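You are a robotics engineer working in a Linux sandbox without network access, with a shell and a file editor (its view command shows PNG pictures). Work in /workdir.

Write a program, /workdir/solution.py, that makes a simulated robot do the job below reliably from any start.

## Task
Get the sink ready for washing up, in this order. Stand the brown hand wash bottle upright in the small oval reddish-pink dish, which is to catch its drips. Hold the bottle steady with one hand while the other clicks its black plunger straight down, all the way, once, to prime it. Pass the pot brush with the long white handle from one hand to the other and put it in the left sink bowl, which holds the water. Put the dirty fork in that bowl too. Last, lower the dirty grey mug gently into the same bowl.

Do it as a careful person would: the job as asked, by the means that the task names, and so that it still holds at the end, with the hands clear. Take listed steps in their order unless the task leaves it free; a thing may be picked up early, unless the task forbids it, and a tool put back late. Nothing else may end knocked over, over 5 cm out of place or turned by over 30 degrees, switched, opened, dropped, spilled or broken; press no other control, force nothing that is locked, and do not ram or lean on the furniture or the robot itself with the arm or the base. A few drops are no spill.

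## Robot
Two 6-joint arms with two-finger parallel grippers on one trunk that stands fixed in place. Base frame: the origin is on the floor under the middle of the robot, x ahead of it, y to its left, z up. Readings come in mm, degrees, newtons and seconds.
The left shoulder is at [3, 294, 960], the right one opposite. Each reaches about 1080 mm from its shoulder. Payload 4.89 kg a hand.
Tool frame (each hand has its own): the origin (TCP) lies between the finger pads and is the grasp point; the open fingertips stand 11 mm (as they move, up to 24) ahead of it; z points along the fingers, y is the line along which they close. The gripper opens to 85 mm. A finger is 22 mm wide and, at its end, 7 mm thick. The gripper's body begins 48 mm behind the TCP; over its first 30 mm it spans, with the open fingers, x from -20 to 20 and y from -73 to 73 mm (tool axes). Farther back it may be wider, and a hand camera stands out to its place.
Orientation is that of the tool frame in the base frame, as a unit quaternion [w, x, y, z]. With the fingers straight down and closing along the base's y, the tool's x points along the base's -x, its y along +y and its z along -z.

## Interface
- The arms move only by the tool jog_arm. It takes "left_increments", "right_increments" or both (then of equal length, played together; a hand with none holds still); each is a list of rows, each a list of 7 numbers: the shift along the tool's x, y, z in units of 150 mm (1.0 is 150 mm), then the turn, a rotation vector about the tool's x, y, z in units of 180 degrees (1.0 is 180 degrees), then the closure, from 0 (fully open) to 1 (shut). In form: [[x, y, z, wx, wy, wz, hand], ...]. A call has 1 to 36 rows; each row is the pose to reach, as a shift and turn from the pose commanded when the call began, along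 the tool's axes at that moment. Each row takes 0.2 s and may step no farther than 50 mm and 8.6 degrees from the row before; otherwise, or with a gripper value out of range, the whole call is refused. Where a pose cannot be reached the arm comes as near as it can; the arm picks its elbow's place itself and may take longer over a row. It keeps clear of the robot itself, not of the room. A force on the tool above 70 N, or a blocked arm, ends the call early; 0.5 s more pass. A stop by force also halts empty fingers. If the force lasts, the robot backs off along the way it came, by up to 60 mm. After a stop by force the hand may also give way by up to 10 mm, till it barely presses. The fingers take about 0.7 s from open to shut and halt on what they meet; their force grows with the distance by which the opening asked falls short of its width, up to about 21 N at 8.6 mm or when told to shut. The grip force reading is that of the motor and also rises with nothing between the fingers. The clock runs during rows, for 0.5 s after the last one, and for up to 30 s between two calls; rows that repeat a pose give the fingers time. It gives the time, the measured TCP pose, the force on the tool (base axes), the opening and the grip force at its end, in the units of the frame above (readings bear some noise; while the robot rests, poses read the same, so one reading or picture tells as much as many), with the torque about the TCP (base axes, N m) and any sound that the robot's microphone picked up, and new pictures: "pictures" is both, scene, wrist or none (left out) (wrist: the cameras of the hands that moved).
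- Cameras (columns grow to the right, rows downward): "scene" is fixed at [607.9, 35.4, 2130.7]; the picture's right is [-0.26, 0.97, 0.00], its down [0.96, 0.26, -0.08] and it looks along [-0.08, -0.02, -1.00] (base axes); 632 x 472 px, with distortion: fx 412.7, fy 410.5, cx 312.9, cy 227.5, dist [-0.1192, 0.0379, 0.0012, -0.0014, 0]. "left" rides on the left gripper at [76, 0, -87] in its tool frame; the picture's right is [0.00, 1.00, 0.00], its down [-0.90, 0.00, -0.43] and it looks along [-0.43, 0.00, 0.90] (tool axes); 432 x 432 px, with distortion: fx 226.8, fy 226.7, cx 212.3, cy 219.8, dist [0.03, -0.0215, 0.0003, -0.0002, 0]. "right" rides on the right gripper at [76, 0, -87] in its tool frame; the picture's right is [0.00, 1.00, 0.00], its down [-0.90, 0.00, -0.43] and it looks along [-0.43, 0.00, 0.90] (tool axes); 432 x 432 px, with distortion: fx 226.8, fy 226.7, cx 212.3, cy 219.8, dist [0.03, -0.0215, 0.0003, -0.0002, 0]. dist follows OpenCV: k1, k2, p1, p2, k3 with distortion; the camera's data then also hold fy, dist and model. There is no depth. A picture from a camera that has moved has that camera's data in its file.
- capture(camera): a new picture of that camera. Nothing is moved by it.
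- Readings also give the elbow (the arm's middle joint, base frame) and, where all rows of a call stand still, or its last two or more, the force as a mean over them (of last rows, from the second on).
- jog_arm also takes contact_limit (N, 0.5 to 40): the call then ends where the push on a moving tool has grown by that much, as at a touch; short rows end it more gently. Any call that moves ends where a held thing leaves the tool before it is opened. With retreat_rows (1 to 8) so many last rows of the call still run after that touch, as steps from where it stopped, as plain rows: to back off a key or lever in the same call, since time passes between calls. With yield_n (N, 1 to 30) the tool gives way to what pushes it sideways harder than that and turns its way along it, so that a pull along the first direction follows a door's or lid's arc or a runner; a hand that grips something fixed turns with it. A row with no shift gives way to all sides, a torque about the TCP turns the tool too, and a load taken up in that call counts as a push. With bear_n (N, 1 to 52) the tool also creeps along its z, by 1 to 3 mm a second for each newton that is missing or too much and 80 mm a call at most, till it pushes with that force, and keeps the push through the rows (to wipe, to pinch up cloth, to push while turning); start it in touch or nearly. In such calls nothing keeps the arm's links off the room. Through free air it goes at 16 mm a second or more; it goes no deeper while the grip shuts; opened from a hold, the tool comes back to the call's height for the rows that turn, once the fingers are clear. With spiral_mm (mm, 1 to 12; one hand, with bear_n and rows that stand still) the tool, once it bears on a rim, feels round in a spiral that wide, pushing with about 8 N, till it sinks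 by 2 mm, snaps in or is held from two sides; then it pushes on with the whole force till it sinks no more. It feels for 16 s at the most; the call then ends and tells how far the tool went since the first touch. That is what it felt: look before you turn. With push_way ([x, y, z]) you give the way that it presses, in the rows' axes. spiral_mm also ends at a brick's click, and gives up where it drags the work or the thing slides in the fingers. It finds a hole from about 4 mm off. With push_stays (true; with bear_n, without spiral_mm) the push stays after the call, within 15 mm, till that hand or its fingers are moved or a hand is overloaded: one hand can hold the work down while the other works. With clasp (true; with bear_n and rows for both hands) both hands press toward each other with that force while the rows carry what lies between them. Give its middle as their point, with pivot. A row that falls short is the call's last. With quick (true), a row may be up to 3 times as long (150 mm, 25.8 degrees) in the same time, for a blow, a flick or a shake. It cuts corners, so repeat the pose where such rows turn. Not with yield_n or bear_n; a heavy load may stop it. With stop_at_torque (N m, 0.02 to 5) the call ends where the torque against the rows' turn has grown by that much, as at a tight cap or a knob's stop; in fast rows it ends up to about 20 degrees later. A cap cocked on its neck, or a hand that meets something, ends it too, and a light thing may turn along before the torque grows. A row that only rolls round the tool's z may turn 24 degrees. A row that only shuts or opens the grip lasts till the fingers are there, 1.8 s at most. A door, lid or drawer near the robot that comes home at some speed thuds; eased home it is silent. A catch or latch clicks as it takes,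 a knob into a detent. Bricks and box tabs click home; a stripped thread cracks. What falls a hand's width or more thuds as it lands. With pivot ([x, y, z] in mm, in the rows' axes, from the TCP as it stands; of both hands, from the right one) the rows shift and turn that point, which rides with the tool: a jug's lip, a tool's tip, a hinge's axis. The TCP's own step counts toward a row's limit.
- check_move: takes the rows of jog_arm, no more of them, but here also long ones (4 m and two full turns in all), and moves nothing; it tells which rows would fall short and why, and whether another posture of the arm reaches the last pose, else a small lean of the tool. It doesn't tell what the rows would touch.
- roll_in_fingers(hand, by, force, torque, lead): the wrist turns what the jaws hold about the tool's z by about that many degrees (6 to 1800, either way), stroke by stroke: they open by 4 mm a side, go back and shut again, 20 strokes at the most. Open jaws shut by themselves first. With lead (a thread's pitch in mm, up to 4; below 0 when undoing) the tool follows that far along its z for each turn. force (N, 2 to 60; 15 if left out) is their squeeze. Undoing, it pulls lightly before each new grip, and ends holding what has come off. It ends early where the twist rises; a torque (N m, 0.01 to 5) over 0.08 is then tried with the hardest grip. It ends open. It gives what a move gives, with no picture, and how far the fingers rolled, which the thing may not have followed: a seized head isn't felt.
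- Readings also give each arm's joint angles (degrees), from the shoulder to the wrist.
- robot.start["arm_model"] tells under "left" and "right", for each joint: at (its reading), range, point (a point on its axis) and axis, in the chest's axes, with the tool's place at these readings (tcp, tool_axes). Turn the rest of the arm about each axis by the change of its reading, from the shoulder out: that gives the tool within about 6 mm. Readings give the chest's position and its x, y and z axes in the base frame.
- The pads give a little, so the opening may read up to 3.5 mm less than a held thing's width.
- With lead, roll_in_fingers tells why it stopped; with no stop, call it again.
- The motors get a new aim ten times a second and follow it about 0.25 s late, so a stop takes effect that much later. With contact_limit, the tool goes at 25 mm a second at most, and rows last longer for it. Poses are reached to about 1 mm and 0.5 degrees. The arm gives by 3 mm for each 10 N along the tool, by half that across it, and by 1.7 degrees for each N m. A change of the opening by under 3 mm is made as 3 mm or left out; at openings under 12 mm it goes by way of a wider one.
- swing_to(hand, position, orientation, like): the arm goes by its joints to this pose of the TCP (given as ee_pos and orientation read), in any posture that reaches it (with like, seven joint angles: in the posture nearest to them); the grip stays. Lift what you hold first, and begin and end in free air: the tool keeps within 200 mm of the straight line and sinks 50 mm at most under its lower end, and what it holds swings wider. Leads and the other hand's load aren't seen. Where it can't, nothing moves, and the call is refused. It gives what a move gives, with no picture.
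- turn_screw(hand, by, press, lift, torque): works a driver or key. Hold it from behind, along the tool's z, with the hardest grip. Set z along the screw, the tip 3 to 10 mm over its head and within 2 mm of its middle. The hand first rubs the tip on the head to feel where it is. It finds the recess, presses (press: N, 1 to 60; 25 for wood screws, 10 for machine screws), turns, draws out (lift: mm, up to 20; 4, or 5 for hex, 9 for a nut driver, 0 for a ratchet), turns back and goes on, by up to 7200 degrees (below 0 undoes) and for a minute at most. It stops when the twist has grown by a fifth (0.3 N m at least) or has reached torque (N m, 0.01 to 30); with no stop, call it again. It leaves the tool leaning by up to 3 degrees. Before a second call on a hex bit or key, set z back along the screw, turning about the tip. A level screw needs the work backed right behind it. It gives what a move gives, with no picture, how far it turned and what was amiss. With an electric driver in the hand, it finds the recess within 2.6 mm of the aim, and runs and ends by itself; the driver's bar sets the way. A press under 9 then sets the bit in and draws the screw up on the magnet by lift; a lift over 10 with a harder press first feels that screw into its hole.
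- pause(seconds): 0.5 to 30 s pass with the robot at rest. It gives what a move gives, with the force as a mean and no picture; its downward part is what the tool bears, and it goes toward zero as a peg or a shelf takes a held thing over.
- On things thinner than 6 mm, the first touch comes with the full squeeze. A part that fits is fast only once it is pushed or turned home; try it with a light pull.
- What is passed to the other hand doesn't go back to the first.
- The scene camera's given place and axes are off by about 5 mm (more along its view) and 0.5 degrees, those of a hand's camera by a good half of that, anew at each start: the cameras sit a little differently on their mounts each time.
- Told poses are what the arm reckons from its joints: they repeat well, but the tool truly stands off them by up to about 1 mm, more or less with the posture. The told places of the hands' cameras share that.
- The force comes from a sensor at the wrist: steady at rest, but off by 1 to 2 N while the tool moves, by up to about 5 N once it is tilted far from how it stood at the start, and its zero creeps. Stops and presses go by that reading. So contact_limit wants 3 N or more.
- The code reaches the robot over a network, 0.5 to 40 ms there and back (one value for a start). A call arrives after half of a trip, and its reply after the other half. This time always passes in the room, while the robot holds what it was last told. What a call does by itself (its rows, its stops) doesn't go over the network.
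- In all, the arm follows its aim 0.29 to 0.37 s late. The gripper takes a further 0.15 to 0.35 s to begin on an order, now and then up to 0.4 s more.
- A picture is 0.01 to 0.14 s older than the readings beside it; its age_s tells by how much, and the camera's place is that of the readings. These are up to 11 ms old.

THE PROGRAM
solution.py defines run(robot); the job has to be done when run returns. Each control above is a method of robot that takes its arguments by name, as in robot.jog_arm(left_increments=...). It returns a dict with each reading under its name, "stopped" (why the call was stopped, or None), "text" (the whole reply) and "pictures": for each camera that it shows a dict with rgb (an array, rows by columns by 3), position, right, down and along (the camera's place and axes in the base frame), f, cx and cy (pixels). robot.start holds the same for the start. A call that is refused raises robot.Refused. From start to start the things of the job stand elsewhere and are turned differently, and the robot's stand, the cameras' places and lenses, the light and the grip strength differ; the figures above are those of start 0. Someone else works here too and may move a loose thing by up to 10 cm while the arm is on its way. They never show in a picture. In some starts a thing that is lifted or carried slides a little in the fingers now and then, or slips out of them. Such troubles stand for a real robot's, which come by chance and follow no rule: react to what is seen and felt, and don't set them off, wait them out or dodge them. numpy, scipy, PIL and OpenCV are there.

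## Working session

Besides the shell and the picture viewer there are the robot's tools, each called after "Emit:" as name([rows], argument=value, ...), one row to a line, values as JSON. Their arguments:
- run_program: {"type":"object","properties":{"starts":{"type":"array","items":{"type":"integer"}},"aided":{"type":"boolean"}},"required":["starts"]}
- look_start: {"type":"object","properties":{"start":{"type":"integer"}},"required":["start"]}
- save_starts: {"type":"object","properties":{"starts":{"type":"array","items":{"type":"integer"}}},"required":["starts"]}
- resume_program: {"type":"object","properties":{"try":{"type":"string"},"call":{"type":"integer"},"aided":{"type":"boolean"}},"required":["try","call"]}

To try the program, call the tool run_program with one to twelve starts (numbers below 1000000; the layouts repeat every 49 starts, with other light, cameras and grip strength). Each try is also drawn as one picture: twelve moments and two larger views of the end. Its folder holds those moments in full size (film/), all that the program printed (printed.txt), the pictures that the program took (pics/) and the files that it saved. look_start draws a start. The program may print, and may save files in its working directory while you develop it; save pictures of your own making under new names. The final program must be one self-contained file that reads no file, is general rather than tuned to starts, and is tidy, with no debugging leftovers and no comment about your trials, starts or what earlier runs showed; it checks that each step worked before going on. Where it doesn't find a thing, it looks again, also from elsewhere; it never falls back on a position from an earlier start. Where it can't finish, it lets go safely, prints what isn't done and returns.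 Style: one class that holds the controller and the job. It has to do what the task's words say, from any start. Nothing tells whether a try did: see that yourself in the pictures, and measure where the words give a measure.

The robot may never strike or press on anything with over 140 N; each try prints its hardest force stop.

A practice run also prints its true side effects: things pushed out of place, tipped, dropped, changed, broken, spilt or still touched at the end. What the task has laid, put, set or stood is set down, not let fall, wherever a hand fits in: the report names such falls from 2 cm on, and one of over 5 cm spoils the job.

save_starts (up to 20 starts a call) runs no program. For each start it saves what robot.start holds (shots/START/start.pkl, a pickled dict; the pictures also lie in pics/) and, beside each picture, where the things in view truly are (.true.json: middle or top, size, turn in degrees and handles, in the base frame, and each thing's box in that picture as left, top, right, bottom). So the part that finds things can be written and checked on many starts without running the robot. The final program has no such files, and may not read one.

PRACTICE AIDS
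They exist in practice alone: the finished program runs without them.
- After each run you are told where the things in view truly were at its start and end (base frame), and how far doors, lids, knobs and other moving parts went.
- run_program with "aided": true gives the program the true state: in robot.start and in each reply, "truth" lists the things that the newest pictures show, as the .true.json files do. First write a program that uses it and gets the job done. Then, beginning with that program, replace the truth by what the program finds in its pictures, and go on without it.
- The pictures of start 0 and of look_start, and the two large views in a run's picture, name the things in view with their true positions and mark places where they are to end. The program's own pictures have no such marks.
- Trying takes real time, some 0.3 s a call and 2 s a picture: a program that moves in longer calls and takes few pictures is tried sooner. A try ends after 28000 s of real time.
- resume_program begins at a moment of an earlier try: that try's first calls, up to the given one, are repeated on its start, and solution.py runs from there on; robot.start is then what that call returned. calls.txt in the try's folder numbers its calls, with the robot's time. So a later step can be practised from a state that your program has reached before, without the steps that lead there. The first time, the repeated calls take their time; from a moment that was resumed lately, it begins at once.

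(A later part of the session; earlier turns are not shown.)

```bash
cd /workdir && cat src/2_vision.py
```

```text
# ------------------------------------------------------------------ vision
# A thing is known by its outline, a table of short pieces. A piece is a bit of an edge, or one flank
# of a cone, whose place then depends on the view. Its cues weigh what the picture shows there: an edge
# of the same direction, and how much lighter, redder and yellower the inside is than the outside. A fifth
# number is what these must earn to speak for the pose. A sum above zero says that the thing is there.

PIECE = np.dtype([("centre", "f4", 3), ("axis", "f4", 3), ("facing", "f4", 3), ("cues", "f4", 5), ("corner", "f4", 2),
                  ("radius", "f4"), ("taper", "f4"), ("side", "f4"), ("probe", "f4"), ("steepest", "f4")])
BLURS = 0.8 * 2.0 ** np.arange(5)  # px
WET_DEMAND = 0.75  # in the water, things look pale and drown in glare
# The search's step and twist, the turn after which a thing looks the same, and how far its height may seem off.
SEARCH_STEPS = {"bottle": (8, 30, 360, 6.0), "dish": (8, 30, 180, 1.0), "brush": (7, 8, 360, 1.0),
                "fork": (6, 6, 360, 1.0), "mug": (7, 20, 360, 1.0)}


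def pieces(count, **fields):
    table = np.zeros(count, PIECE)
    for field, value in {"side": 1, "probe": 3, "steepest": 1e6, **fields}.items():
        table[field] = value
    return table


def edge(corners, spacing, **fields):
    """Pieces along a line of corners that has the inside on its left, seen from above."""
    corners = np.array(corners, float)
    done = np.r_[0, np.cumsum(length(np.diff(corners, axis=0)))]
    marks = np.linspace(0, done[-1], 2 * max(round(done[-1] / spacing), 1) + 1)[1::2]
    behind, ahead = (np.stack([np.interp(marks + d, done, c) for c in corners.T], -1) for d in (-0.5, 0.5))
    return pieces(len(marks), centre=(behind + ahead) / 2, axis=(ahead - behind) / length(ahead - behind)[:, None],
                  **fields)


def hoop(x, y, z, half_x, half_y, spacing, corner=None, near_half=False, **fields):
    """Pieces round a level ellipse or, with a corner radius, a rounded rectangle."""
    unit = ring(1, 1, 0, 72) @ turn("z", 2.5)[:3, :3].T
    size = np.array([half_x, half_y, 0.0])
    points = unit * size if corner is None else unit * corner + np.sign(unit) * (size - corner)
    table = edge(np.vstack([points, points[:1]]) + [x, y, z], spacing, **fields)
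    if near_half:
        table["facing"] = np.cross(table["axis"], [0, 0, 1])
    return table


def cone(start, end, radii, count, **fields):
    """Pieces along both flanks of a cone."""
    share, side = grid((np.arange(count) + 0.5) / count, (1, -1))
    span = np.subtract(end, start)
    return pieces(2 * count, centre=start + share[:, None] * span, axis=span / length(span), side=side,
                  radius=np.interp(share, (0, 1), radii), taper=(radii[0] - radii[1]) / length(span), **fields)


def dish_outline():
    return hoop(0, 0, 18, 54, 40, 9, cues=(55, 0, 50, 0, 45), probe=5)


def bottle_outline():
    return np.concatenate([
        hoop(0, 0, 2, 23.5, 19.5, 12, corner=12, near_half=True, cues=(25, 0, 10, 10, 18)),
        cone((0, 0, 6), (0, 0, 131), (12, 12), 11, corner=(12.5, 8.5), cues=(25, 0, 18, 10, 25), probe=5),
        cone((0, 0, 131), (0, 0, 143), (14.5, 9.5), 2, corner=(10, 7), cues=(38, 0, 20, 10, 30), probe=4, steepest=1),
        cone((0, 0, 143), (0, 0, 155), (16, 8), 2, corner=(2, 2), cues=(38, 0, 20, 10, 30), probe=4, steepest=0.7),
        hoop(0, 0, 155, 12.5, 12.5, 8, near_half=True, cues=(60, 0, 0, 0, 20)),
        cone((0, 0, 156), (0, 0, 187), (12.5, 12.5), 4, cues=(75, -16, 0, 0, 25)),
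        hoop(0, 0, 187, 12.5, 12.5, 10, cues=(50, 0, 0, 0, 10)),
        cone((0, 0, 190), (0, 0, 205), (3, 3), 2, cues=(90, -20, 0, 0, 32), probe=2.5, steepest=0.75),
        hoop(0, 0, 208, 12, 12, 9, near_half=True, cues=(40, 0, 0, 0, 10)),
        cone((0, 0, 208), (0, 0, PUMP_TOP), (12, 12), 1, cues=(120, -25, 0, 0, 50)),
        hoop(0, 0, PUMP_TOP, 12, 12, 9, cues=(45, 0, 0, 0, 12)),
        cone((0, -14, 211.5), (0, -34, 210.5), (2.5, 2.5), 3, cues=(40, -10, 0, 0, 15), probe=2.5)])


def mug_outline():
    handle = [(42, 0, 85), (61, 0, 78), (74, 0, 56), (65, 0, 32), (42, 0, 23)]
    upper = {"cues": (50, 0, 0, -30, 20), "facing": (1, 0, 1), "probe": 4}
    lower = {"cues": (25, -10, 0, -15, 15), "facing": (1, 0, 0.4), "probe": 4}
    return np.concatenate([
        hoop(0, 0, MUG_HEIGHT, 39.5, 39.5, 11, cues=(55, 25, 0, 0, 33), probe=2),
        hoop(0, 0, MUG_HEIGHT, 35.5, 35.5, 11, cues=(35, -25, 10, 20, 21), probe=2),
        cone((0, 0, 5), (0, 0, 90), (39, 39), 5, cues=(35, 0, 0, 0, 20)),
        hoop(0, 0, 2, 38, 38, 14, near_half=True, cues=(20, 0, 0, 0, 12)),
        hoop(0, 0, 10, 34, 34, 16, cues=(15, -10, 0, 0, 9), probe=8),
        *(cone(*handle[i:i + 2], (6.5, 6.5), count, **part)
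          for i, (count, part) in enumerate([(3, upper), (2, upper), (2, lower), (1, lower)]))])


def fork_outline(heights):
    """The outline of a fork whose tail, handle, neck, head and tips lie at the given heights."""
    along, half = np.array([-94, -70, -20, 15, 22, 38, 56]), np.array([5, 5, 3, 2, 3.5, 11, 12.5])
    height = np.interp(np.r_[along, 60, 98], (-94, -70, 15, 58, 98), heights)
    rim = np.c_[along, half, height[:-2]]

    def sides(corners, spacing, cues, probe=2):
        return [edge(line, spacing, cues=cues, probe=probe) for line in (corners * (1, -1, 1), corners[::-1])]

    return np.concatenate([
        hoop(-92, 0, height[0], 5.5, 5.5, 4, cues=(130, 0, 20, 0, 62), probe=2)[2:7],
        *sides(rim[:3], 10, (30, -12, 25, 0, 30)), *sides(rim[2:5], 10, (45, 0, 45, 0, 42)),
        *sides(rim[:4] * (1, 0, 1) + (0, 3, 0), 20, (25, 0, 25, -10, 5), probe=4.5),
        *sides(rim[4:6], 5, (60, 0, 55, 0, 42)), *sides(rim[5:], 10, (40, -25, 50, 0, 55)),
        *(cone((60, 7 * y, height[-2]), (98, 6.3 * y, height[-1]), (1.3, 1.2), 3, cues=(30, 0, 10, 0, 19), probe=1.6)
          for y in (-1.5, -0.5, 0.5, 1.5))])


def brush_outline(bend):
    """The outline of a brush whose handle bows to the left by `bend`."""
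    spine = np.c_[(-103, -70, -25, 15, 42, 58), bend * np.array([-0.3, 0, 1, 0.5, 0, -0.3]), np.zeros(6)]
    radii, fan = (7.5, 9, 6.5, 4, 6.5, 10), ring(1, 1, 0, 18)[np.arange(-4, 5)]
    cues = [(75, 0, 15, -12, 47)] * 2 + [(80, 0, 0, -12, 47)] * 2 + [(70, 0, 0, 45, 34)]
    return np.concatenate([
        hoop(-101, spine[0, 1], 0, 7, 7, 5, cues=(90, 15, 0, 0, 40))[2:7],
        *(cone(*spine[i:i + 2], radii[i:i + 2], count, cues=cues[i]) for i, count in enumerate((3, 4, 4, 3, 2))),
        *(edge((62, 0, 0) + np.outer((20, 40), way), 10, cues=(55, 0, 0, 0, 18)) for way in fan),
        edge((69, 0, 0) + 32 * fan, 10, cues=(0, -50, -15, 15, 31), probe=15)])


def sink_outline():
    """The rim of the sink and of its bowls, the counter's edge and the drains, in the sink frame."""
    deck = [(120, 234), (-222, 234), (-244, 212), (-244, -582), (-222, -604), (60, -604)]
    left = [(140, 190), (-147, 186), (-189, 165), (-204, 120), (-204, -130), (-187, -173), (-147, -191), (130, -191)]
    right = [(130, -207), (-147, -210), (-190, -228), (-207, -270),
             (-207, -510), (-189, -553), (-147, -572), (130, -570)]
    return np.concatenate([
        edge(np.insert(deck, 2, DECK - 2, 1), 25, cues=(40, 0, 0, -40, 15), probe=8),
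        *(edge(np.insert(rim, 2, DECK, 1), 25, cues=(40, 0, 0, 0, 10)) for rim in (left, right)),
        edge([(-319, 800, COUNTER), (-319, -600, COUNTER)], 50, cues=(40, 30, 0, 0, 15), probe=5),
        *(hoop(x, y, BOWL_FLOOR, 43, 43, 25, cues=(40, 0, 0, 0, 10)) for x, y in ((7, 22), (-22, -401)))])


OUTLINES = {"sink": [sink_outline()], "dish": [dish_outline()], "bottle": [bottle_outline()], "mug": [mug_outline()],
            "fork": [fork_outline((3, 8, 11, 3, 22)), fork_outline((3, 6, 12, 19, 2))],  # face up, face down
            "brush": [brush_outline(bend) for bend in (-3, 0, 3)]}


def prepare(picture, screens):
    """What matching needs of a picture; `screens` are spheres that hide what lies behind them."""
    lens = np.array([[picture["f"], 0, picture["cx"]], [0, picture.get("fy", picture["f"]), picture["cy"]], [0, 0, 1]])
    distortion = np.array(picture.get("dist", [0.0] * 5))
    rgb = cv2.undistort(np.ascontiguousarray(picture["rgb"], np.float32), lens, distortion)
    light = np.log(rgb + 12)
    colour = light @ np.array([[1.6, 12, 5], [1.6, -12, 5], [1.6, 0, -10]], np.float32)
    directions, colours = [], []
    for level, blur in enumerate(BLURS):
        smooth = cv2.GaussianBlur(light, (0, 0), 0.6 * 1.5 ** level) - cv2.GaussianBlur(light, (0, 0), 3 * 1.5 ** level)
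        dx, dy = (cv2.Sobel(smooth, -1, *order, scale=1.5 ** level / 8) for order in ((1, 0), (0, 1)))
        tensor = np.stack([dx * dx - dy * dy, 2 * dx * dy, dx * dx + dy * dy], -2).mean(-1)
        tensor = cv2.GaussianBlur(tensor, (0, 0), 0.8 * blur)
        strongest = cv2.dilate(tensor[..., 2], np.ones((2 * round(2 * blur) + 1,) * 2, np.uint8))
        directions.append(tensor[..., :2] / np.sqrt((tensor[..., 2] + 1e-5) * (strongest + 1.5e-4))[..., None])
        colours.append(cv2.GaussianBlur(colour, (0, 0), 0.6 * blur))
    camera = shift(*picture["position"])
    camera[:3, :3] = Rotation.from_matrix(np.array([picture[a] for a in ("right", "down", "along")]).T).as_matrix()
    hidden = np.full(rgb.shape[:2], np.inf, np.float32)
    centres = apply(np.linalg.inv(camera), screens[:, :3])
    shell = np.vstack([ring(np.cos(a), np.cos(a), np.sin(a), 10) for a in np.linspace(-1.2, 1.2, 5)])
    for i in np.argsort(-centres[:, 2]):
        points = (centres[i] + screens[i, 3] * shell) @ lens.T
        if points[:, 2].min() > 5:
            cv2.fillConvexPoly(hidden, cv2.convexHull((points[:, :2] / points[:, 2:]).astype(np.int32)), centres[i, 2])
    hidden[[0, -1]] = hidden[:, [0, -1]] = 0
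    hidden = cv2.erode(hidden, np.ones((7, 7), np.uint8))
    return {"camera": camera, "lens": lens.astype(np.float32), "hidden": hidden,
            "directions": np.reshape(directions, (-1, 2)), "colours": np.reshape(colours, (-1, 3))}


def trace(outline, poses, view):
    """Pixel places, depths and outward directions of the pieces for each pose, and whether each faces the camera."""
    local = (np.linalg.inv(view["camera"]) @ poses).astype(np.float32)
    turns = np.moveaxis(local[:, :3, :3], 1, 0)
    centre = turns @ outline["centre"].T + local[:, :3, 3].T[..., None]
    axis = turns @ outline["axis"].T
    along = -np.sum(centre * axis, 0)
    toward = -centre - along * axis
    distance = np.sqrt(np.sum(toward ** 2, 0)) + 1e-3
    toward /= distance
    front = (outline["radius"] - outline["taper"] * along) / distance
    across = axis[[1, 2, 0]] * toward[[2, 0, 1]] - axis[[2, 0, 1]] * toward[[1, 2, 0]]
    radial = front * toward + outline["side"] * np.sqrt(np.maximum(1 - front ** 2, 0)) * across
    point = centre + outline["radius"] * radial
    if outline["corner"].any():
        for i in (0, 1):
            way = turns[..., i, None]
            point += way * outline["corner"][:, i] * np.tanh(3 * np.sum(radial * way, 0))
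    normal = radial[:2] + outline["taper"] * axis[:2]
    normal /= np.sqrt(np.sum(normal ** 2, 0)) + 1e-6
    shown = (np.abs(front) < 1) & (point[2] > 20) & (np.sum(centre * (turns @ outline["facing"].T), 0) <= 0)
    shown &= along < outline["steepest"] * distance
    depth = np.maximum(point[2], 20)
    pixel = point[:2] / depth * view["lens"].diagonal()[:2, None, None] + view["lens"][:2, 2, None, None]
    return pixel, depth, normal, shown


def cues_at(outline, poses, view, blur):
    """The cues, from -1 to 1, of each piece in a picture blurred by so many mm; zero where it is out of sight."""
    pixel, depth, normal, shown = trace(outline, poses, view)
    height, width = view["hidden"].shape
    scale = view["lens"][0, 0] / depth
    level = np.clip(np.log2(blur * scale / BLURS[0]) + 0.5, 0, len(BLURS) - 1).astype(np.int32) * (height * width)

    def index(outward):
        column, row = (pixel + outward * normal + 0.5).astype(np.int32)
        return np.clip(row, 0, height - 1) * width + np.clip(column, 0, width - 1)

    middle, inner = index(0), index(-np.maximum(outline["probe"] * scale, 1))
    outer = index(np.maximum(np.maximum(outline["probe"], 2 * blur) * scale, 1))
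    shown &= depth < np.minimum(view["hidden"].take(inner), view["hidden"].take(outer))
    direction = view["directions"].take(middle + level, 0)
    along = direction[..., 0] * (normal[0] ** 2 - normal[1] ** 2) + direction[..., 1] * 2 * normal[0] * normal[1]
    step = np.tanh(view["colours"].take(inner + level, 0) - view["colours"].take(outer + level, 0))
    return np.dstack([along, step, np.full_like(along, -min(1.3 / blur, 1) ** 0.75)]) * shown[..., None]


def agreement(outlines, poses, views, blur, wet=False):
    """For each pose, how much the pictures speak for the best of the outlines. Less is asked where it is wet."""
    def total(outline, part):
        cues = sum(cues_at(outline, poses[part], view, blur) for view in views)
        cues[..., 4] *= demand[part, None]
        return cues.reshape(len(part), -1) @ outline["cues"].ravel() / 100

    demand = np.where(wet, WET_DEMAND, np.ones(len(poses)))
    parts = np.array_split(np.arange(len(poses)), len(poses) // 400 + 1)
    return np.concatenate([np.max([total(outline, part) for outline in outlines], 0) for part in parts])


def climb(score, states, spread, blur, random, samples=80):
    """The best state near any of the given ones and its score, by sampling ever closer in ever sharper pictures."""
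    covariance = np.tile(np.diag(np.square(spread)), (len(states), 1, 1))
    for blur in np.geomspace(blur, 0.8, 12):
        root = np.swapaxes(np.linalg.cholesky(covariance), 1, 2)
        steps = random.normal(size=(len(states), samples, len(spread))) @ root
        values = score((states[:, None] + steps).reshape(-1, len(spread)), blur).reshape(len(states), samples)
        best = np.argsort(-values, 1)[:, :samples // 6]
        elite = np.take_along_axis(steps, best[..., None], 1)
        states = states + elite.mean(1)
        covariance = 0.35 * covariance + 0.65 * np.swapaxes(elite, 1, 2) @ elite / elite.shape[1]
        kept = np.argsort(-np.take_along_axis(values, best, 1).mean(1))[:max(len(states) * 3 // 4, 3)]
        states, covariance = states[kept], covariance[kept]
    values = score(states, blur)
    return states[np.argmax(values)], values.max()


def search(score, states, spacing, blur, random):
    """The best state and its score, climbed to from the highest peaks of a grid of states."""
    values, peaks = score(states, blur), []
    states = states[np.argsort(-values)[:3000]]
    while len(states) and len(peaks) < 24:
        peaks.append(states[0])
        states = states[np.any(np.abs(states - states[0]) > 2.5 * np.array(spacing), 1)]
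    return climb(score, np.array(peaks), 0.8 * np.array(spacing), blur, random)


def surface_height(x, y):
    """The height of the bare counter, sink deck or bowl floor; NaN where nothing can lie."""
    points = np.stack([x, y, np.full_like(x, DECK + 8)], -1)
    inset = np.maximum(bowl_inset(points, "left"), bowl_inset(points, "right"))
    height = np.where(inset > 0, BOWL_FLOOR, np.where((x > -247) & (y > -610) & (y < 237), DECK, COUNTER))
    return np.where((x > COUNTER_EDGE - 10) & (box_distance(points, FURNITURE) > 0), height, np.nan)


def lying(name, states, dish=None):
    """Poses in the sink frame of a thing at rest at (x, y, yaw); the bottle may stand in a dish at (x, y)."""
    x, y, yaw = states.T
    z = surface_height(x, y)
    if name == "brush":
        z = np.where(bowl_inset(states, "left") > 0, WATER, z + 14)
    if name == "bottle" and dish is not None:
        z = z + DISH_FLOOR * (length(states[:, :2] - dish[:2]) < 30)
    return shift(x, y, np.nan_to_num(z, nan=-1e5)) @ turn("z", yaw)


def locate(name, views, sink, middle, reach, random, last=None, dish=None):
    """The pose of a thing at rest within reach of a point of the sink frame, and how well it matches.

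    The place and heading (x, y, yaw) at which it was last seen count a little in favour of a pose.
    """
    step, twist, period, give = SEARCH_STEPS[name]
    offsets = np.arange(-reach, reach + 1, step)
    x, y = grid(middle[0] + offsets, middle[1] + offsets)
    places = np.c_[x, y, 0 * x][np.hypot(x - middle[0], y - middle[1]) <= reach]
    centres = sink @ lying(name, places, dish) @ shift(*MIDDLE[name])
    places = places[np.any([in_frame(place_of(centres), view) for view in views], 0)]
    if not len(places):
        return None, 0.0

    def score(states, blur):
        poses = shift(0, 0, states[:, 3]) @ sink @ lying(name, states[:, :3], dish)
        value = agreement(OUTLINES[name], poses, views, blur, bowl_inset(states, "left") > 20)
        value -= (states[:, 3] / give) ** 2
        if last is not None:
            value += np.exp(-(length(states[:, :2] - last[:2]) / 15) ** 2)
            value += np.exp(-(wrap(states[:, 2] - last[2], period) / 15) ** 2)
        return value

    twists = np.arange(0, period, twist)[:, None] * [0, 0, 1]
    states = np.pad((places[:, None] + twists).reshape(-1, 3), ((0, 0), (0, 1)))
    found = [search(score, states, (step, step, twist, give / 2), 0.55 * step, random)]
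    if last is not None:
        found += [climb(score, np.tile(np.r_[last, 0], (3, 1)), (size, size, size, give / 2), size / 2, random)
                  for size in (2.5, 6.0)]
    state, value = max(found, key=lambda pair: pair[1])
    return sink @ lying(name, state[None, :3], dish)[0], value


def locate_sink(views, random, last=None):
    """The sink frame and how well it matches, near its last pose or anywhere ahead of the robot."""
    def placed(states):
        return shift(states[:, 0], states[:, 1], 0) @ turn("z", states[:, 2])

    def score(states, blur):
        return agreement(OUTLINES["sink"], placed(states), views, blur)

    if last is None:
        states = np.transpose(grid(np.arange(450, 950, 14), np.arange(-900, 700, 14), np.arange(-12, 13, 4)))
        state, value = search(score, states, (14, 14, 4), 9.0, random)
    else:
        state, value = climb(score, flat(last)[None], (4, 4, 0.5), 3.0, random)
    return placed(state[None])[0], value


def in_frame(points, view):
    """Whether points lie in a picture or just outside it."""
    x, y, z = (apply(np.linalg.inv(view["camera"]), points) @ view["lens"].T).T
    height, width = view["hidden"].shape
    return (z > 20) & (np.abs(x / z / width - 0.5) < 0.6) & (np.abs(y / z / height - 0.5) < 0.6)


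def mount_error(picture, tool, opening, random):
    """How far a hand's camera sits off its told place, in the tool frame, judged by the open finger pads."""
    half, rubber, thick, tip, heel = 11.0, 1.0, 6.0, 10.0, -28.0
    face = [(-half, 0, heel + 8), (-half, 0, tip), (half, 0, tip)]
    flank = [(half, rubber, tip), (half, rubber, heel), (half, thick, heel), (half, thick, tip), (half, rubber, tip)]
    lines = np.array([*zip(face, face[1:]), *zip(flank, flank[1:])]) + (0, opening / 2, 0)
    outline = np.concatenate([edge(line * (1, side, 1), min(length(line[1] - line[0]) / 4, 4), cues=(30, 0, 0, 0, 0))
                              for line in lines for side in (1, -1)])
    views, offsets = [prepare(picture, np.zeros((0, 4)))], np.arange(-9, 9.1, 1.5)

    def score(states, blur):
        return agreement([outline], tool @ shift(*-states.T), views, blur / 2) - np.sum(states ** 2, 1) / 100

    return search(score, np.transpose(grid(offsets, offsets, offsets)), (1.5, 1.5, 1.5), 2.0, random)
```

```bash
cd /workdir && sed -n 1,360p src/3_job.py
```

```text
# ------------------------------------------------------------------ the job

TRIES = 8
STANDOFF, HOVER = 85.0, 45.0
FROM_ABOVE, FROM_THE_SIDE = (90, 75, 60), (35, 50, 20)  # dips of a camera's view, the best first
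SURE_MATCH, FAIR_MATCH = 5.0, 2.0
LOOK_FIRST = {"mug": (-200, 610), "dish": (-250, 350), "bottle": (240, 170), "fork": (-270, -250), "brush": (-12, -420)}
GRIP_OPENING = {"bottle": 44.0, "brush": 40.0, "fork": 36.0, "mug": 32.0}
HELD_WIDTH = {"bottle": (19.0, 30.0), "brush": (4.0, 24.0), "fork": (1.5, 16.0), "mug": (1.0, 9.0)}


def grips(name):
    """Tool poses in the frame of a thing that take hold of it, and how awkward each is."""
    if name == "bottle":
        heading, dip, roll = grid(np.arange(0, 360, 7.5), (4, 12, 20), (0, 180))
        return shift(0, 0, COLLAR - 1) @ pointing(heading, dip, roll) @ shift(0, 0, -8), roll / 360
    if name == "mug":
        round_rim, lean, side = grid(np.arange(60, 301, 15), (-20, 0, 20), (-90, 90))
        return (turn("z", round_rim) @ shift(MUG_WALL, 0, MUG_HEIGHT - 3) @ pointing(side, 90 + lean),
                np.abs(lean) / 15)
    if name == "fork":
        along, side, roll, lean = grid((2, -18, -38, -58), (0, 180), (-12, 0, 12), (-24, -12, 0, 12, 24))
        rise = 0.6 + 0.35 * np.abs(roll) + 0.12 * np.abs(lean)  # keeps the lowest corner of the fingers off the ground
        return (shift(0, 0, rise) @ handle_grips(along, side, roll, lean, fingertip(8)),
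                (2 - along) / 10 + np.abs(roll) / 3 + np.abs(lean) / 6)
    along, side, roll, lean = grid((-50, -4, 24), (0, 180), (-32, -16, -8, 0, 8, 16, 32), (-24, -8, 0, 8, 16, 32))
    return (handle_grips(along, side, roll, lean, 12),
            np.abs(along + 4) / 8 + (180 - side) / 45 + (roll / 20) ** 2 + (lean / 24) ** 2)


def handle_grips(along, side, roll, lean, ahead):
    """Grips from above on a handle that lies along x, `ahead` of the TCP, rolled round it and leaning along it."""
    return shift(along, 0, 0) @ turn("x", roll) @ turn("y", lean) @ pointing(side, 90) @ shift(0, 0, -ahead)


class SinkJob:
    """The controller of both arms and the steps of the job."""

    def __init__(self, robot):
        self.robot = robot
        self.reading = robot.start
        self.random = np.random.default_rng(0)
        self.opening = dict.fromkeys(HANDS, OPEN)  # as last asked for
        self.load = dict.fromkeys(HANDS)           # name of the held thing and its pose in the tool frame
        self.things = {}                           # poses of the things that lie or stand somewhere
        self.booked = {}                           # poses that are kept free for things yet to come
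        self.unseen = []                           # boxes to keep out of until they have been looked into
        self.mount = {}                            # how far each hand's camera sits off its told place
        self.rest = {}
        self.sink = np.eye(4)
        self.taker = None                          # the hand that the brush has been passed to
        self.failures = 0                          # of the step in hand

    # ---- readings

    def pose(self, hand):
        pose = shift(*self.reading[hand + "_ee_pos"])
        pose[:3, :3] = Rotation.from_quat(np.roll(self.reading[hand + "_orientation"], -1)).as_matrix()
        return pose

    def joints(self, hand):
        return np.delete(self.reading[hand + "_joint angles"], 2)

    def width(self, hand):
        return self.reading[hand + "_width"]

    def force(self, hand):
        return np.array(self.reading[hand + "_contact_force"], float)

    def in_sink_frame(self, points):
        return apply(np.linalg.inv(self.sink), points)

    # ---- clearance and the choice of poses

    def riders(self, opening, load):
        """Spheres round a gripper and what it holds, in the tool frame."""
        spheres = gripper_spheres(opening)
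        return np.vstack([spheres, carried(load[1], BULK[load[0]])]) if load else spheres

    def bulk(self, hand, tool=None, opening=None):
        """Spheres round an arm, where it stands or with the tool at the given pose."""
        tool, links = arm_frames(hand, self.joints(hand) if tool is None else arm_joints(hand, tool))
        riders = self.riders(self.width(hand), self.load[hand]) if opening is None else gripper_spheres(opening)
        return np.concatenate([links, carried(tool, riders)], -2)

    def gaps(self, hand, joints, opening, load=None, spare=(), partner=None):
        """Room round each sphere of an arm, its gripper and its load; things named in `spare` do not count."""
        tool, links = arm_frames(hand, joints)
        body = np.concatenate([links[..., 2:, :], carried(tool, self.riders(opening, load))], -2)
        points, local = body[..., :3], self.in_sink_frame(body[..., :3])
        others = [carried(pose, BULK[name]) for name, pose in self.things.items() if name not in spare]
        room = np.min([kitchen_distance(local), box_distance(local, self.unseen), box_distance(points, STAND),
                       sphere_distance(points, self.bulk(OTHER[hand]) if partner is None else partner)], 0)
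        if others:
            room = np.minimum(room, sphere_distance(points, np.vstack(others)))
        room[..., 19:] = np.minimum(room[..., 19:], sphere_distance(points[..., 19:, :], links[..., :15, :]) + 10)
        return room - body[..., 3]

    def strain(self, hand, tools, opening, load=None, spare=(), partner=None, resting=False):
        """A cost for tool poses that grows near obstacles and joint limits; infinite where they cannot be taken."""
        joints = arm_joints(hand, tools)
        slack = posture_slack(joints)
        cost = np.full(slack.shape, np.inf)
        able = slack > 1
        if able.any():
            gaps = self.gaps(hand, joints[able], opening, load, spare, partner)
            if resting:
                gaps[:, -len(BULK[load[0]]):] += 12
            crowding = np.exp(-np.maximum(gaps, -20) / 12)
            total = 8 * crowding[:, :22].max(1) + 3 * np.sqrt(np.sum(crowding[:, 22:] ** 2, 1))
            cost[able] = np.where(gaps.min(1) > -2.5, total + 4 * np.exp(-slack[able] / 8), np.inf)
        return cost

    def rest_bulk(self, hand):
        return self.bulk(hand, self.rest[hand], OPEN)

    def whim(self, shape):
        """Costs drawn by chance, so that a choice that has failed is not made again and again."""
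        return self.random.uniform(0, min(self.failures, 4), shape)

    def effort(self, hand, tools):
        """A small cost for the way to these poses."""
        way = np.nan_to_num(length((arm_joints(hand, tools) - self.joints(hand)) * JOINT_LEVER))
        return way / 1500 + self.whim(way.shape)

    # ---- motion

    def play(self, hand, poses, **options):
        """Run the tool through the poses, one a row. Tells whether nothing stopped it."""
        base = self.pose(hand)
        for part in np.array_split(poses, (len(poses) + 35) // 36):
            steps = np.linalg.inv(base) @ part
            rows = np.c_[place_of(steps) / 150, Rotation.from_matrix(steps[:, :3, :3]).as_rotvec() / np.pi,
                         np.full(len(part), 1 - self.opening[hand] / OPEN)]
            self.reading = self.robot.jog_arm(**{hand + "_increments": rows.tolist()}, **options)
            if self.reading["stopped"] or apart(self.pose(hand), part[-1])[0] > 25:
                return False
            base = part[-1]
        return True

    def follow(self, hand, way, pace, **options):
        """Go along a fine chain of poses, at most `pace` mm a row."""
        return self.play(hand, paced(way, pace, arm_joints(hand, way)), **options)

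    def line(self, hand, goal, pace=20.0, **options):
        """Go straight to a pose."""
        return self.follow(hand, blend(self.pose(hand), goal, [0, 1]), pace, **options)

    def feel(self, hand, goal, limit=4.0, pace=4.0):
        """Go slowly toward a pose and stop at a touch. Tells whether it got there untouched."""
        return self.line(hand, goal, pace, contact_limit=limit)

    def set_fingers(self, hand, opening):
        if opening != self.opening[hand]:
            self.opening[hand] = opening
            self.play(hand, self.pose(hand)[None].repeat(2, 0))

    def route(self, hand, goal, margin):
        """A fine chain of tool poses on a clear way to the goal, or None.

        An empty hand is led by its joints. A loaded one is led through space, so that it turns about the
        vertical and its load stays over the counter.
        """
        start, load = self.pose(hand), self.load[hand]
        if load:
            change = goal[:3, :3] @ start[:3, :3].T
            twist = np.degrees(np.arctan2(change[1, 0] - change[0, 1], change[0, 0] + change[1, 1]))
            tilted = turn("z", -twist) @ goal
            wound = (arm_joints(hand, goal) - self.joints(hand)) @ [-1, 0, 0, 0, 0, 1] * SIDE[hand]
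            twist += 360 * np.round((wound - twist) / 360) * (abs(start[2, 2]) > 0.8)
            scale = np.array([1, 1, 1, 3.5, 3.5 * apart(start, tilted)[1] + 1])
            ends = np.array([np.r_[place_of(start), 0, 0], np.r_[place_of(goal), twist, 1]]) * scale
            spread = np.array([110, 110, 110, 130, 0])

            def posture(states):
                x, y, z, yaw, share = (states / scale).T
                tools = turn("z", yaw) @ blend(start, tilted, share)
                tools[:, :3, 3] = np.c_[x, y, z]
                return arm_joints(hand, tools)
        else:
            ends = np.array([arm_joints(hand, start), arm_joints(hand, goal)]) * JOINT_LEVER
            spread = np.array([170, 170, 170, 120, 90, 40])

            def posture(states):
                return states / JOINT_LEVER

        def room(joints):
            gaps = self.gaps(hand, np.nan_to_num(joints), self.width(hand), load)
            inland = np.full(len(joints), 999.0)
            if load:
                middle = apply(arm_frames(hand, np.nan_to_num(joints))[0] @ load[1], np.array([MIDDLE[load[0]]]))
                inland = self.in_sink_frame(middle)[:, 0, 0] - COUNTER_EDGE - 30
            return np.c_[gaps, inland, 5 * posture_slack(joints)]

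        at_ends = room(posture(ends)) - 1

        def clear(states):
            near_ends = at_ends + 0.15 * np.maximum(length(states[:, None] - ends) - 10, 0)[..., None]
            return np.all(room(posture(states)) >= np.minimum(margin, near_ends.min(1)), 1)

        def draw(count):
            between = ends[0] + self.random.uniform(-0.1, 1.1) * (ends[1] - ends[0])
            return between + self.random.normal(0, spread) * min(0.6 + count / 60, 2.5)

        way = connect(ends[0], ends[1], clear, draw)
        if way is None:
            return None
        states = np.vstack([np.linspace(a, b, int(length(b - a) / 6) + 2)[1:] for a, b in zip(way, way[1:])])
        return np.concatenate([[start], arm_frames(hand, posture(states))[0]])

    def travel(self, hand, goal):
        """Go to a pose round all obstacles. Tells whether it got there, with its load if it has one."""
        def arrived():
            distance, angle = apart(self.pose(hand), goal)
            return distance < 12 and angle < 3

        for margin in (30, 20, 12, 12):
            way = None if arrived() else self.route(hand, goal, margin)
            if way is None:
                continue
            self.play(hand, np.concatenate([paced(way, 28 if self.load[hand] else 44, arm_joints(hand, way)), [goal]]))
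            if self.load[hand] and not self.holds(hand):
                return False
            if self.reading["stopped"]:
                behind = way[:np.argmin(np.add(*apart(way, self.pose(hand)))) + 1][:-16:-1]
                self.follow(hand, np.concatenate([[self.pose(hand)], behind]), 15)
                return False
        return arrived()

    def park(self, hand):
        if not any(self.travel(hand, self.rest[hand]) for _ in range(3)):
            raise RuntimeError(f"the {hand} arm found no way back to its side")

    def back_off(self, hand, distance=STANDOFF):
        """Draw the hand back along its fingers."""
        self.line(hand, self.pose(hand) @ shift(0, 0, -distance), 12)

    def holds(self, hand):
        """Whether the fingers are shut on a load; one that has slipped out is struck off."""
        if self.load[hand]:
            name, in_tool = self.load[hand]
            low, high = HELD_WIDTH[name]
            if not low <= self.width(hand) <= high:
                self.things[name], self.load[hand] = self.pose(hand) @ in_tool, None
        return self.load[hand] is not None

    # ---- looking

    def view(self, camera, screens=()):
        """A new picture, ready for matching; the arms and the given spheres hide what lies behind them."""
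        picture = dict(self.robot.capture(camera=camera)["pictures"][camera])
        if camera in HANDS:
            picture["position"] = picture["position"] + self.pose(camera)[:3, :3] @ self.mount[camera]
        return prepare(picture, np.vstack([self.bulk(hand) for hand in HANDS] + list(screens)))

    def look_at(self, hand, point, dips=FROM_ABOVE):
        """Bring a hand's camera to face a point with nothing in between. Tells whether that could be done."""
        heading, dip, roll, distance = grid(np.arange(0, 360, 20), dips, (0, 180), (300, 375))
        camera = shift(*point) @ pointing(heading, dip, roll) @ shift(0, 0, -distance) @ turn("z", 90)
        tools = camera @ turn("x", -12) @ np.linalg.inv(CAMERA_MOUNT)
        sight = np.linspace(point, place_of(camera), 9, axis=1)[:, 2:]
        free = np.minimum(kitchen_distance(self.in_sink_frame(sight)),
                          sphere_distance(sight, self.bulk(OTHER[hand], opening=self.width(OTHER[hand]))))
        cost = self.strain(hand, tools, self.width(hand)) + self.effort(hand, tools) + distance / 150
        cost += np.abs(dip - dips[0]) / 30 + 4 * np.exp(-np.maximum(free.min(1), -20) / 20)
        return any(self.travel(hand, tools[i]) for i in np.argsort(cost)[:3] if np.isfinite(cost[i]))

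    def last_place(self, name):
        """The x, y and heading in the sink frame at which a thing was last seen, or None."""
        return flat(np.linalg.inv(self.sink) @ self.things[name]) if name in self.things else None

    def spot(self, name, hand, around=None):
        """Seek a thing in a new picture, near its last place or widely round another. Tells whether it is there."""
        hiding = [carried(self.things["bottle"], BULK["bottle"])] if name == "dish" and "bottle" in self.things else []
        last = self.last_place(name)
        middle, reach = (last, 120) if around is None else (around, 220)
        pose, match = locate(name, [self.view(hand, hiding)], self.sink, middle, reach, self.random, last,
                             self.last_place("dish"))
        stayed = pose is not None and last is not None and apart(pose, self.things[name])[0] < 12
        if match < (FAIR_MATCH if stayed else SURE_MATCH):
            return False
        if stayed and around is None and name in ("bottle", "mug"):  # from close by, their heading hardly shows
            pose[:3, :3] = self.things[name][:3, :3]
        self.things[name] = pose
        return True

    def search_for(self, name):
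        """Look where a thing was last seen, then ever farther from there. Gives the hand that sees it, or None."""
        first = self.last_place(name)[:2] if name in self.things else np.array(LOOK_FIRST[name], float)
        places = np.transpose(grid((-250, -10, 230), np.arange(-650, 1100, 240)))
        places = places[np.isfinite(surface_height(*places.T))]
        for x, y in [first, *places[np.argsort(length(places - first))]]:
            height = np.nan_to_num(surface_height(x, y), nan=COUNTER) + MIDDLE[name][2]
            point = place_of(self.sink @ shift(x, y, height))
            for hand in HANDS if point[1] > 0 else HANDS[::-1]:
                self.park(OTHER[hand])
                dips = FROM_THE_SIDE if name == "bottle" and height > COUNTER else FROM_ABOVE
                if self.look_at(hand, point, dips) and self.spot(name, hand, (x, y)):
                    return hand
        self.things.pop(name, None)
        return None

    def find(self, name):
        hand = self.search_for(name)
        if hand is None:
            raise RuntimeError(f"the {name} is nowhere to be seen")
        return hand

    def find_sink(self):
        for _ in range(3):
            views = [self.view(camera) for camera in (*HANDS, "scene")]
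            self.sink, match = locate_sink(views, self.random)
            if match > 30:
                closer, match = locate_sink(views[:2], self.random, self.sink)
                self.sink = closer if match > 15 else self.sink
                return
            for hand in HANDS:
                self.line(hand, shift(-20, 70 * SIDE[hand], 30) @ self.pose(hand))
        raise RuntimeError("the sink is nowhere to be seen")

    def check_cameras(self):
        for hand in HANDS:
            picture = self.robot.start["pictures"][hand]
            offset, match = mount_error(picture, self.pose(hand), self.width(hand), self.random)
            self.mount[hand] = offset * (match > SURE_MATCH)

    def survey(self):
        """Find the sink, a resting pose for each arm at its own side, and the things of the job."""
        self.check_cameras()
        self.find_sink()
        for hand in HANDS:
            x, y, z = grid((250, 330), (480, 560, 640), (1280, 1380))
            tools = shift(x, SIDE[hand] * y, z) @ pointing(0, 90)
            self.rest[hand] = tools[np.argmin(self.strain(hand, tools, OPEN) + (640 - y) / 400 + z / 1000)]
        self.unseen = [(COUNTER_EDGE + 15, WALL, -900, 1330, COUNTER, COUNTER + MUG_HEIGHT)]
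        for name in ("mug", "dish", "bottle", "fork"):
            self.search_for(name)
        self.unseen = []

    # ---- taking hold and setting down

    def berths(self, name, aside=False):
        """Poses in which a thing may be set down, at its goal or aside on the counter, and how poor each is."""
        if aside:
            x, y, yaw = grid(np.arange(-260, 200, 50), np.arange(-600, 1100, 60), np.arange(0, 360, 30))
            poses = lying(name, np.c_[x, y, yaw])
            x, y = carried(poses, BULK[name]).T[:2]
            cost = np.where(np.all((surface_height(x, y) >= COUNTER) & (x > COUNTER_EDGE + 30), 0),
                            np.abs((self.sink @ poses)[:, 1, 3]) / 60, np.inf)
        elif name == "bottle":
            twist = np.arange(0, 360, 7.5)
            return (self.things["dish"] @ shift(0, 0, DISH_FLOOR) @ turn("z", twist),
                    (np.abs(wrap(twist, 180)) / 25) ** 1.5)
        else:
            steps = np.arange(-110, 111, 22)
            x, y, yaw, slant = grid(steps, steps, np.arange(0, 360, 15), (0, 10, 20, 29) if name == "brush" else 0)
            afloat = np.maximum(WATER - 4, BOWL_FLOOR + 22 + 90 * np.sin(np.radians(slant)))
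            poses = shift(x, y, afloat if name == "brush" else BOWL_FLOOR) @ turn("z", yaw) @ turn("y", slant)
```

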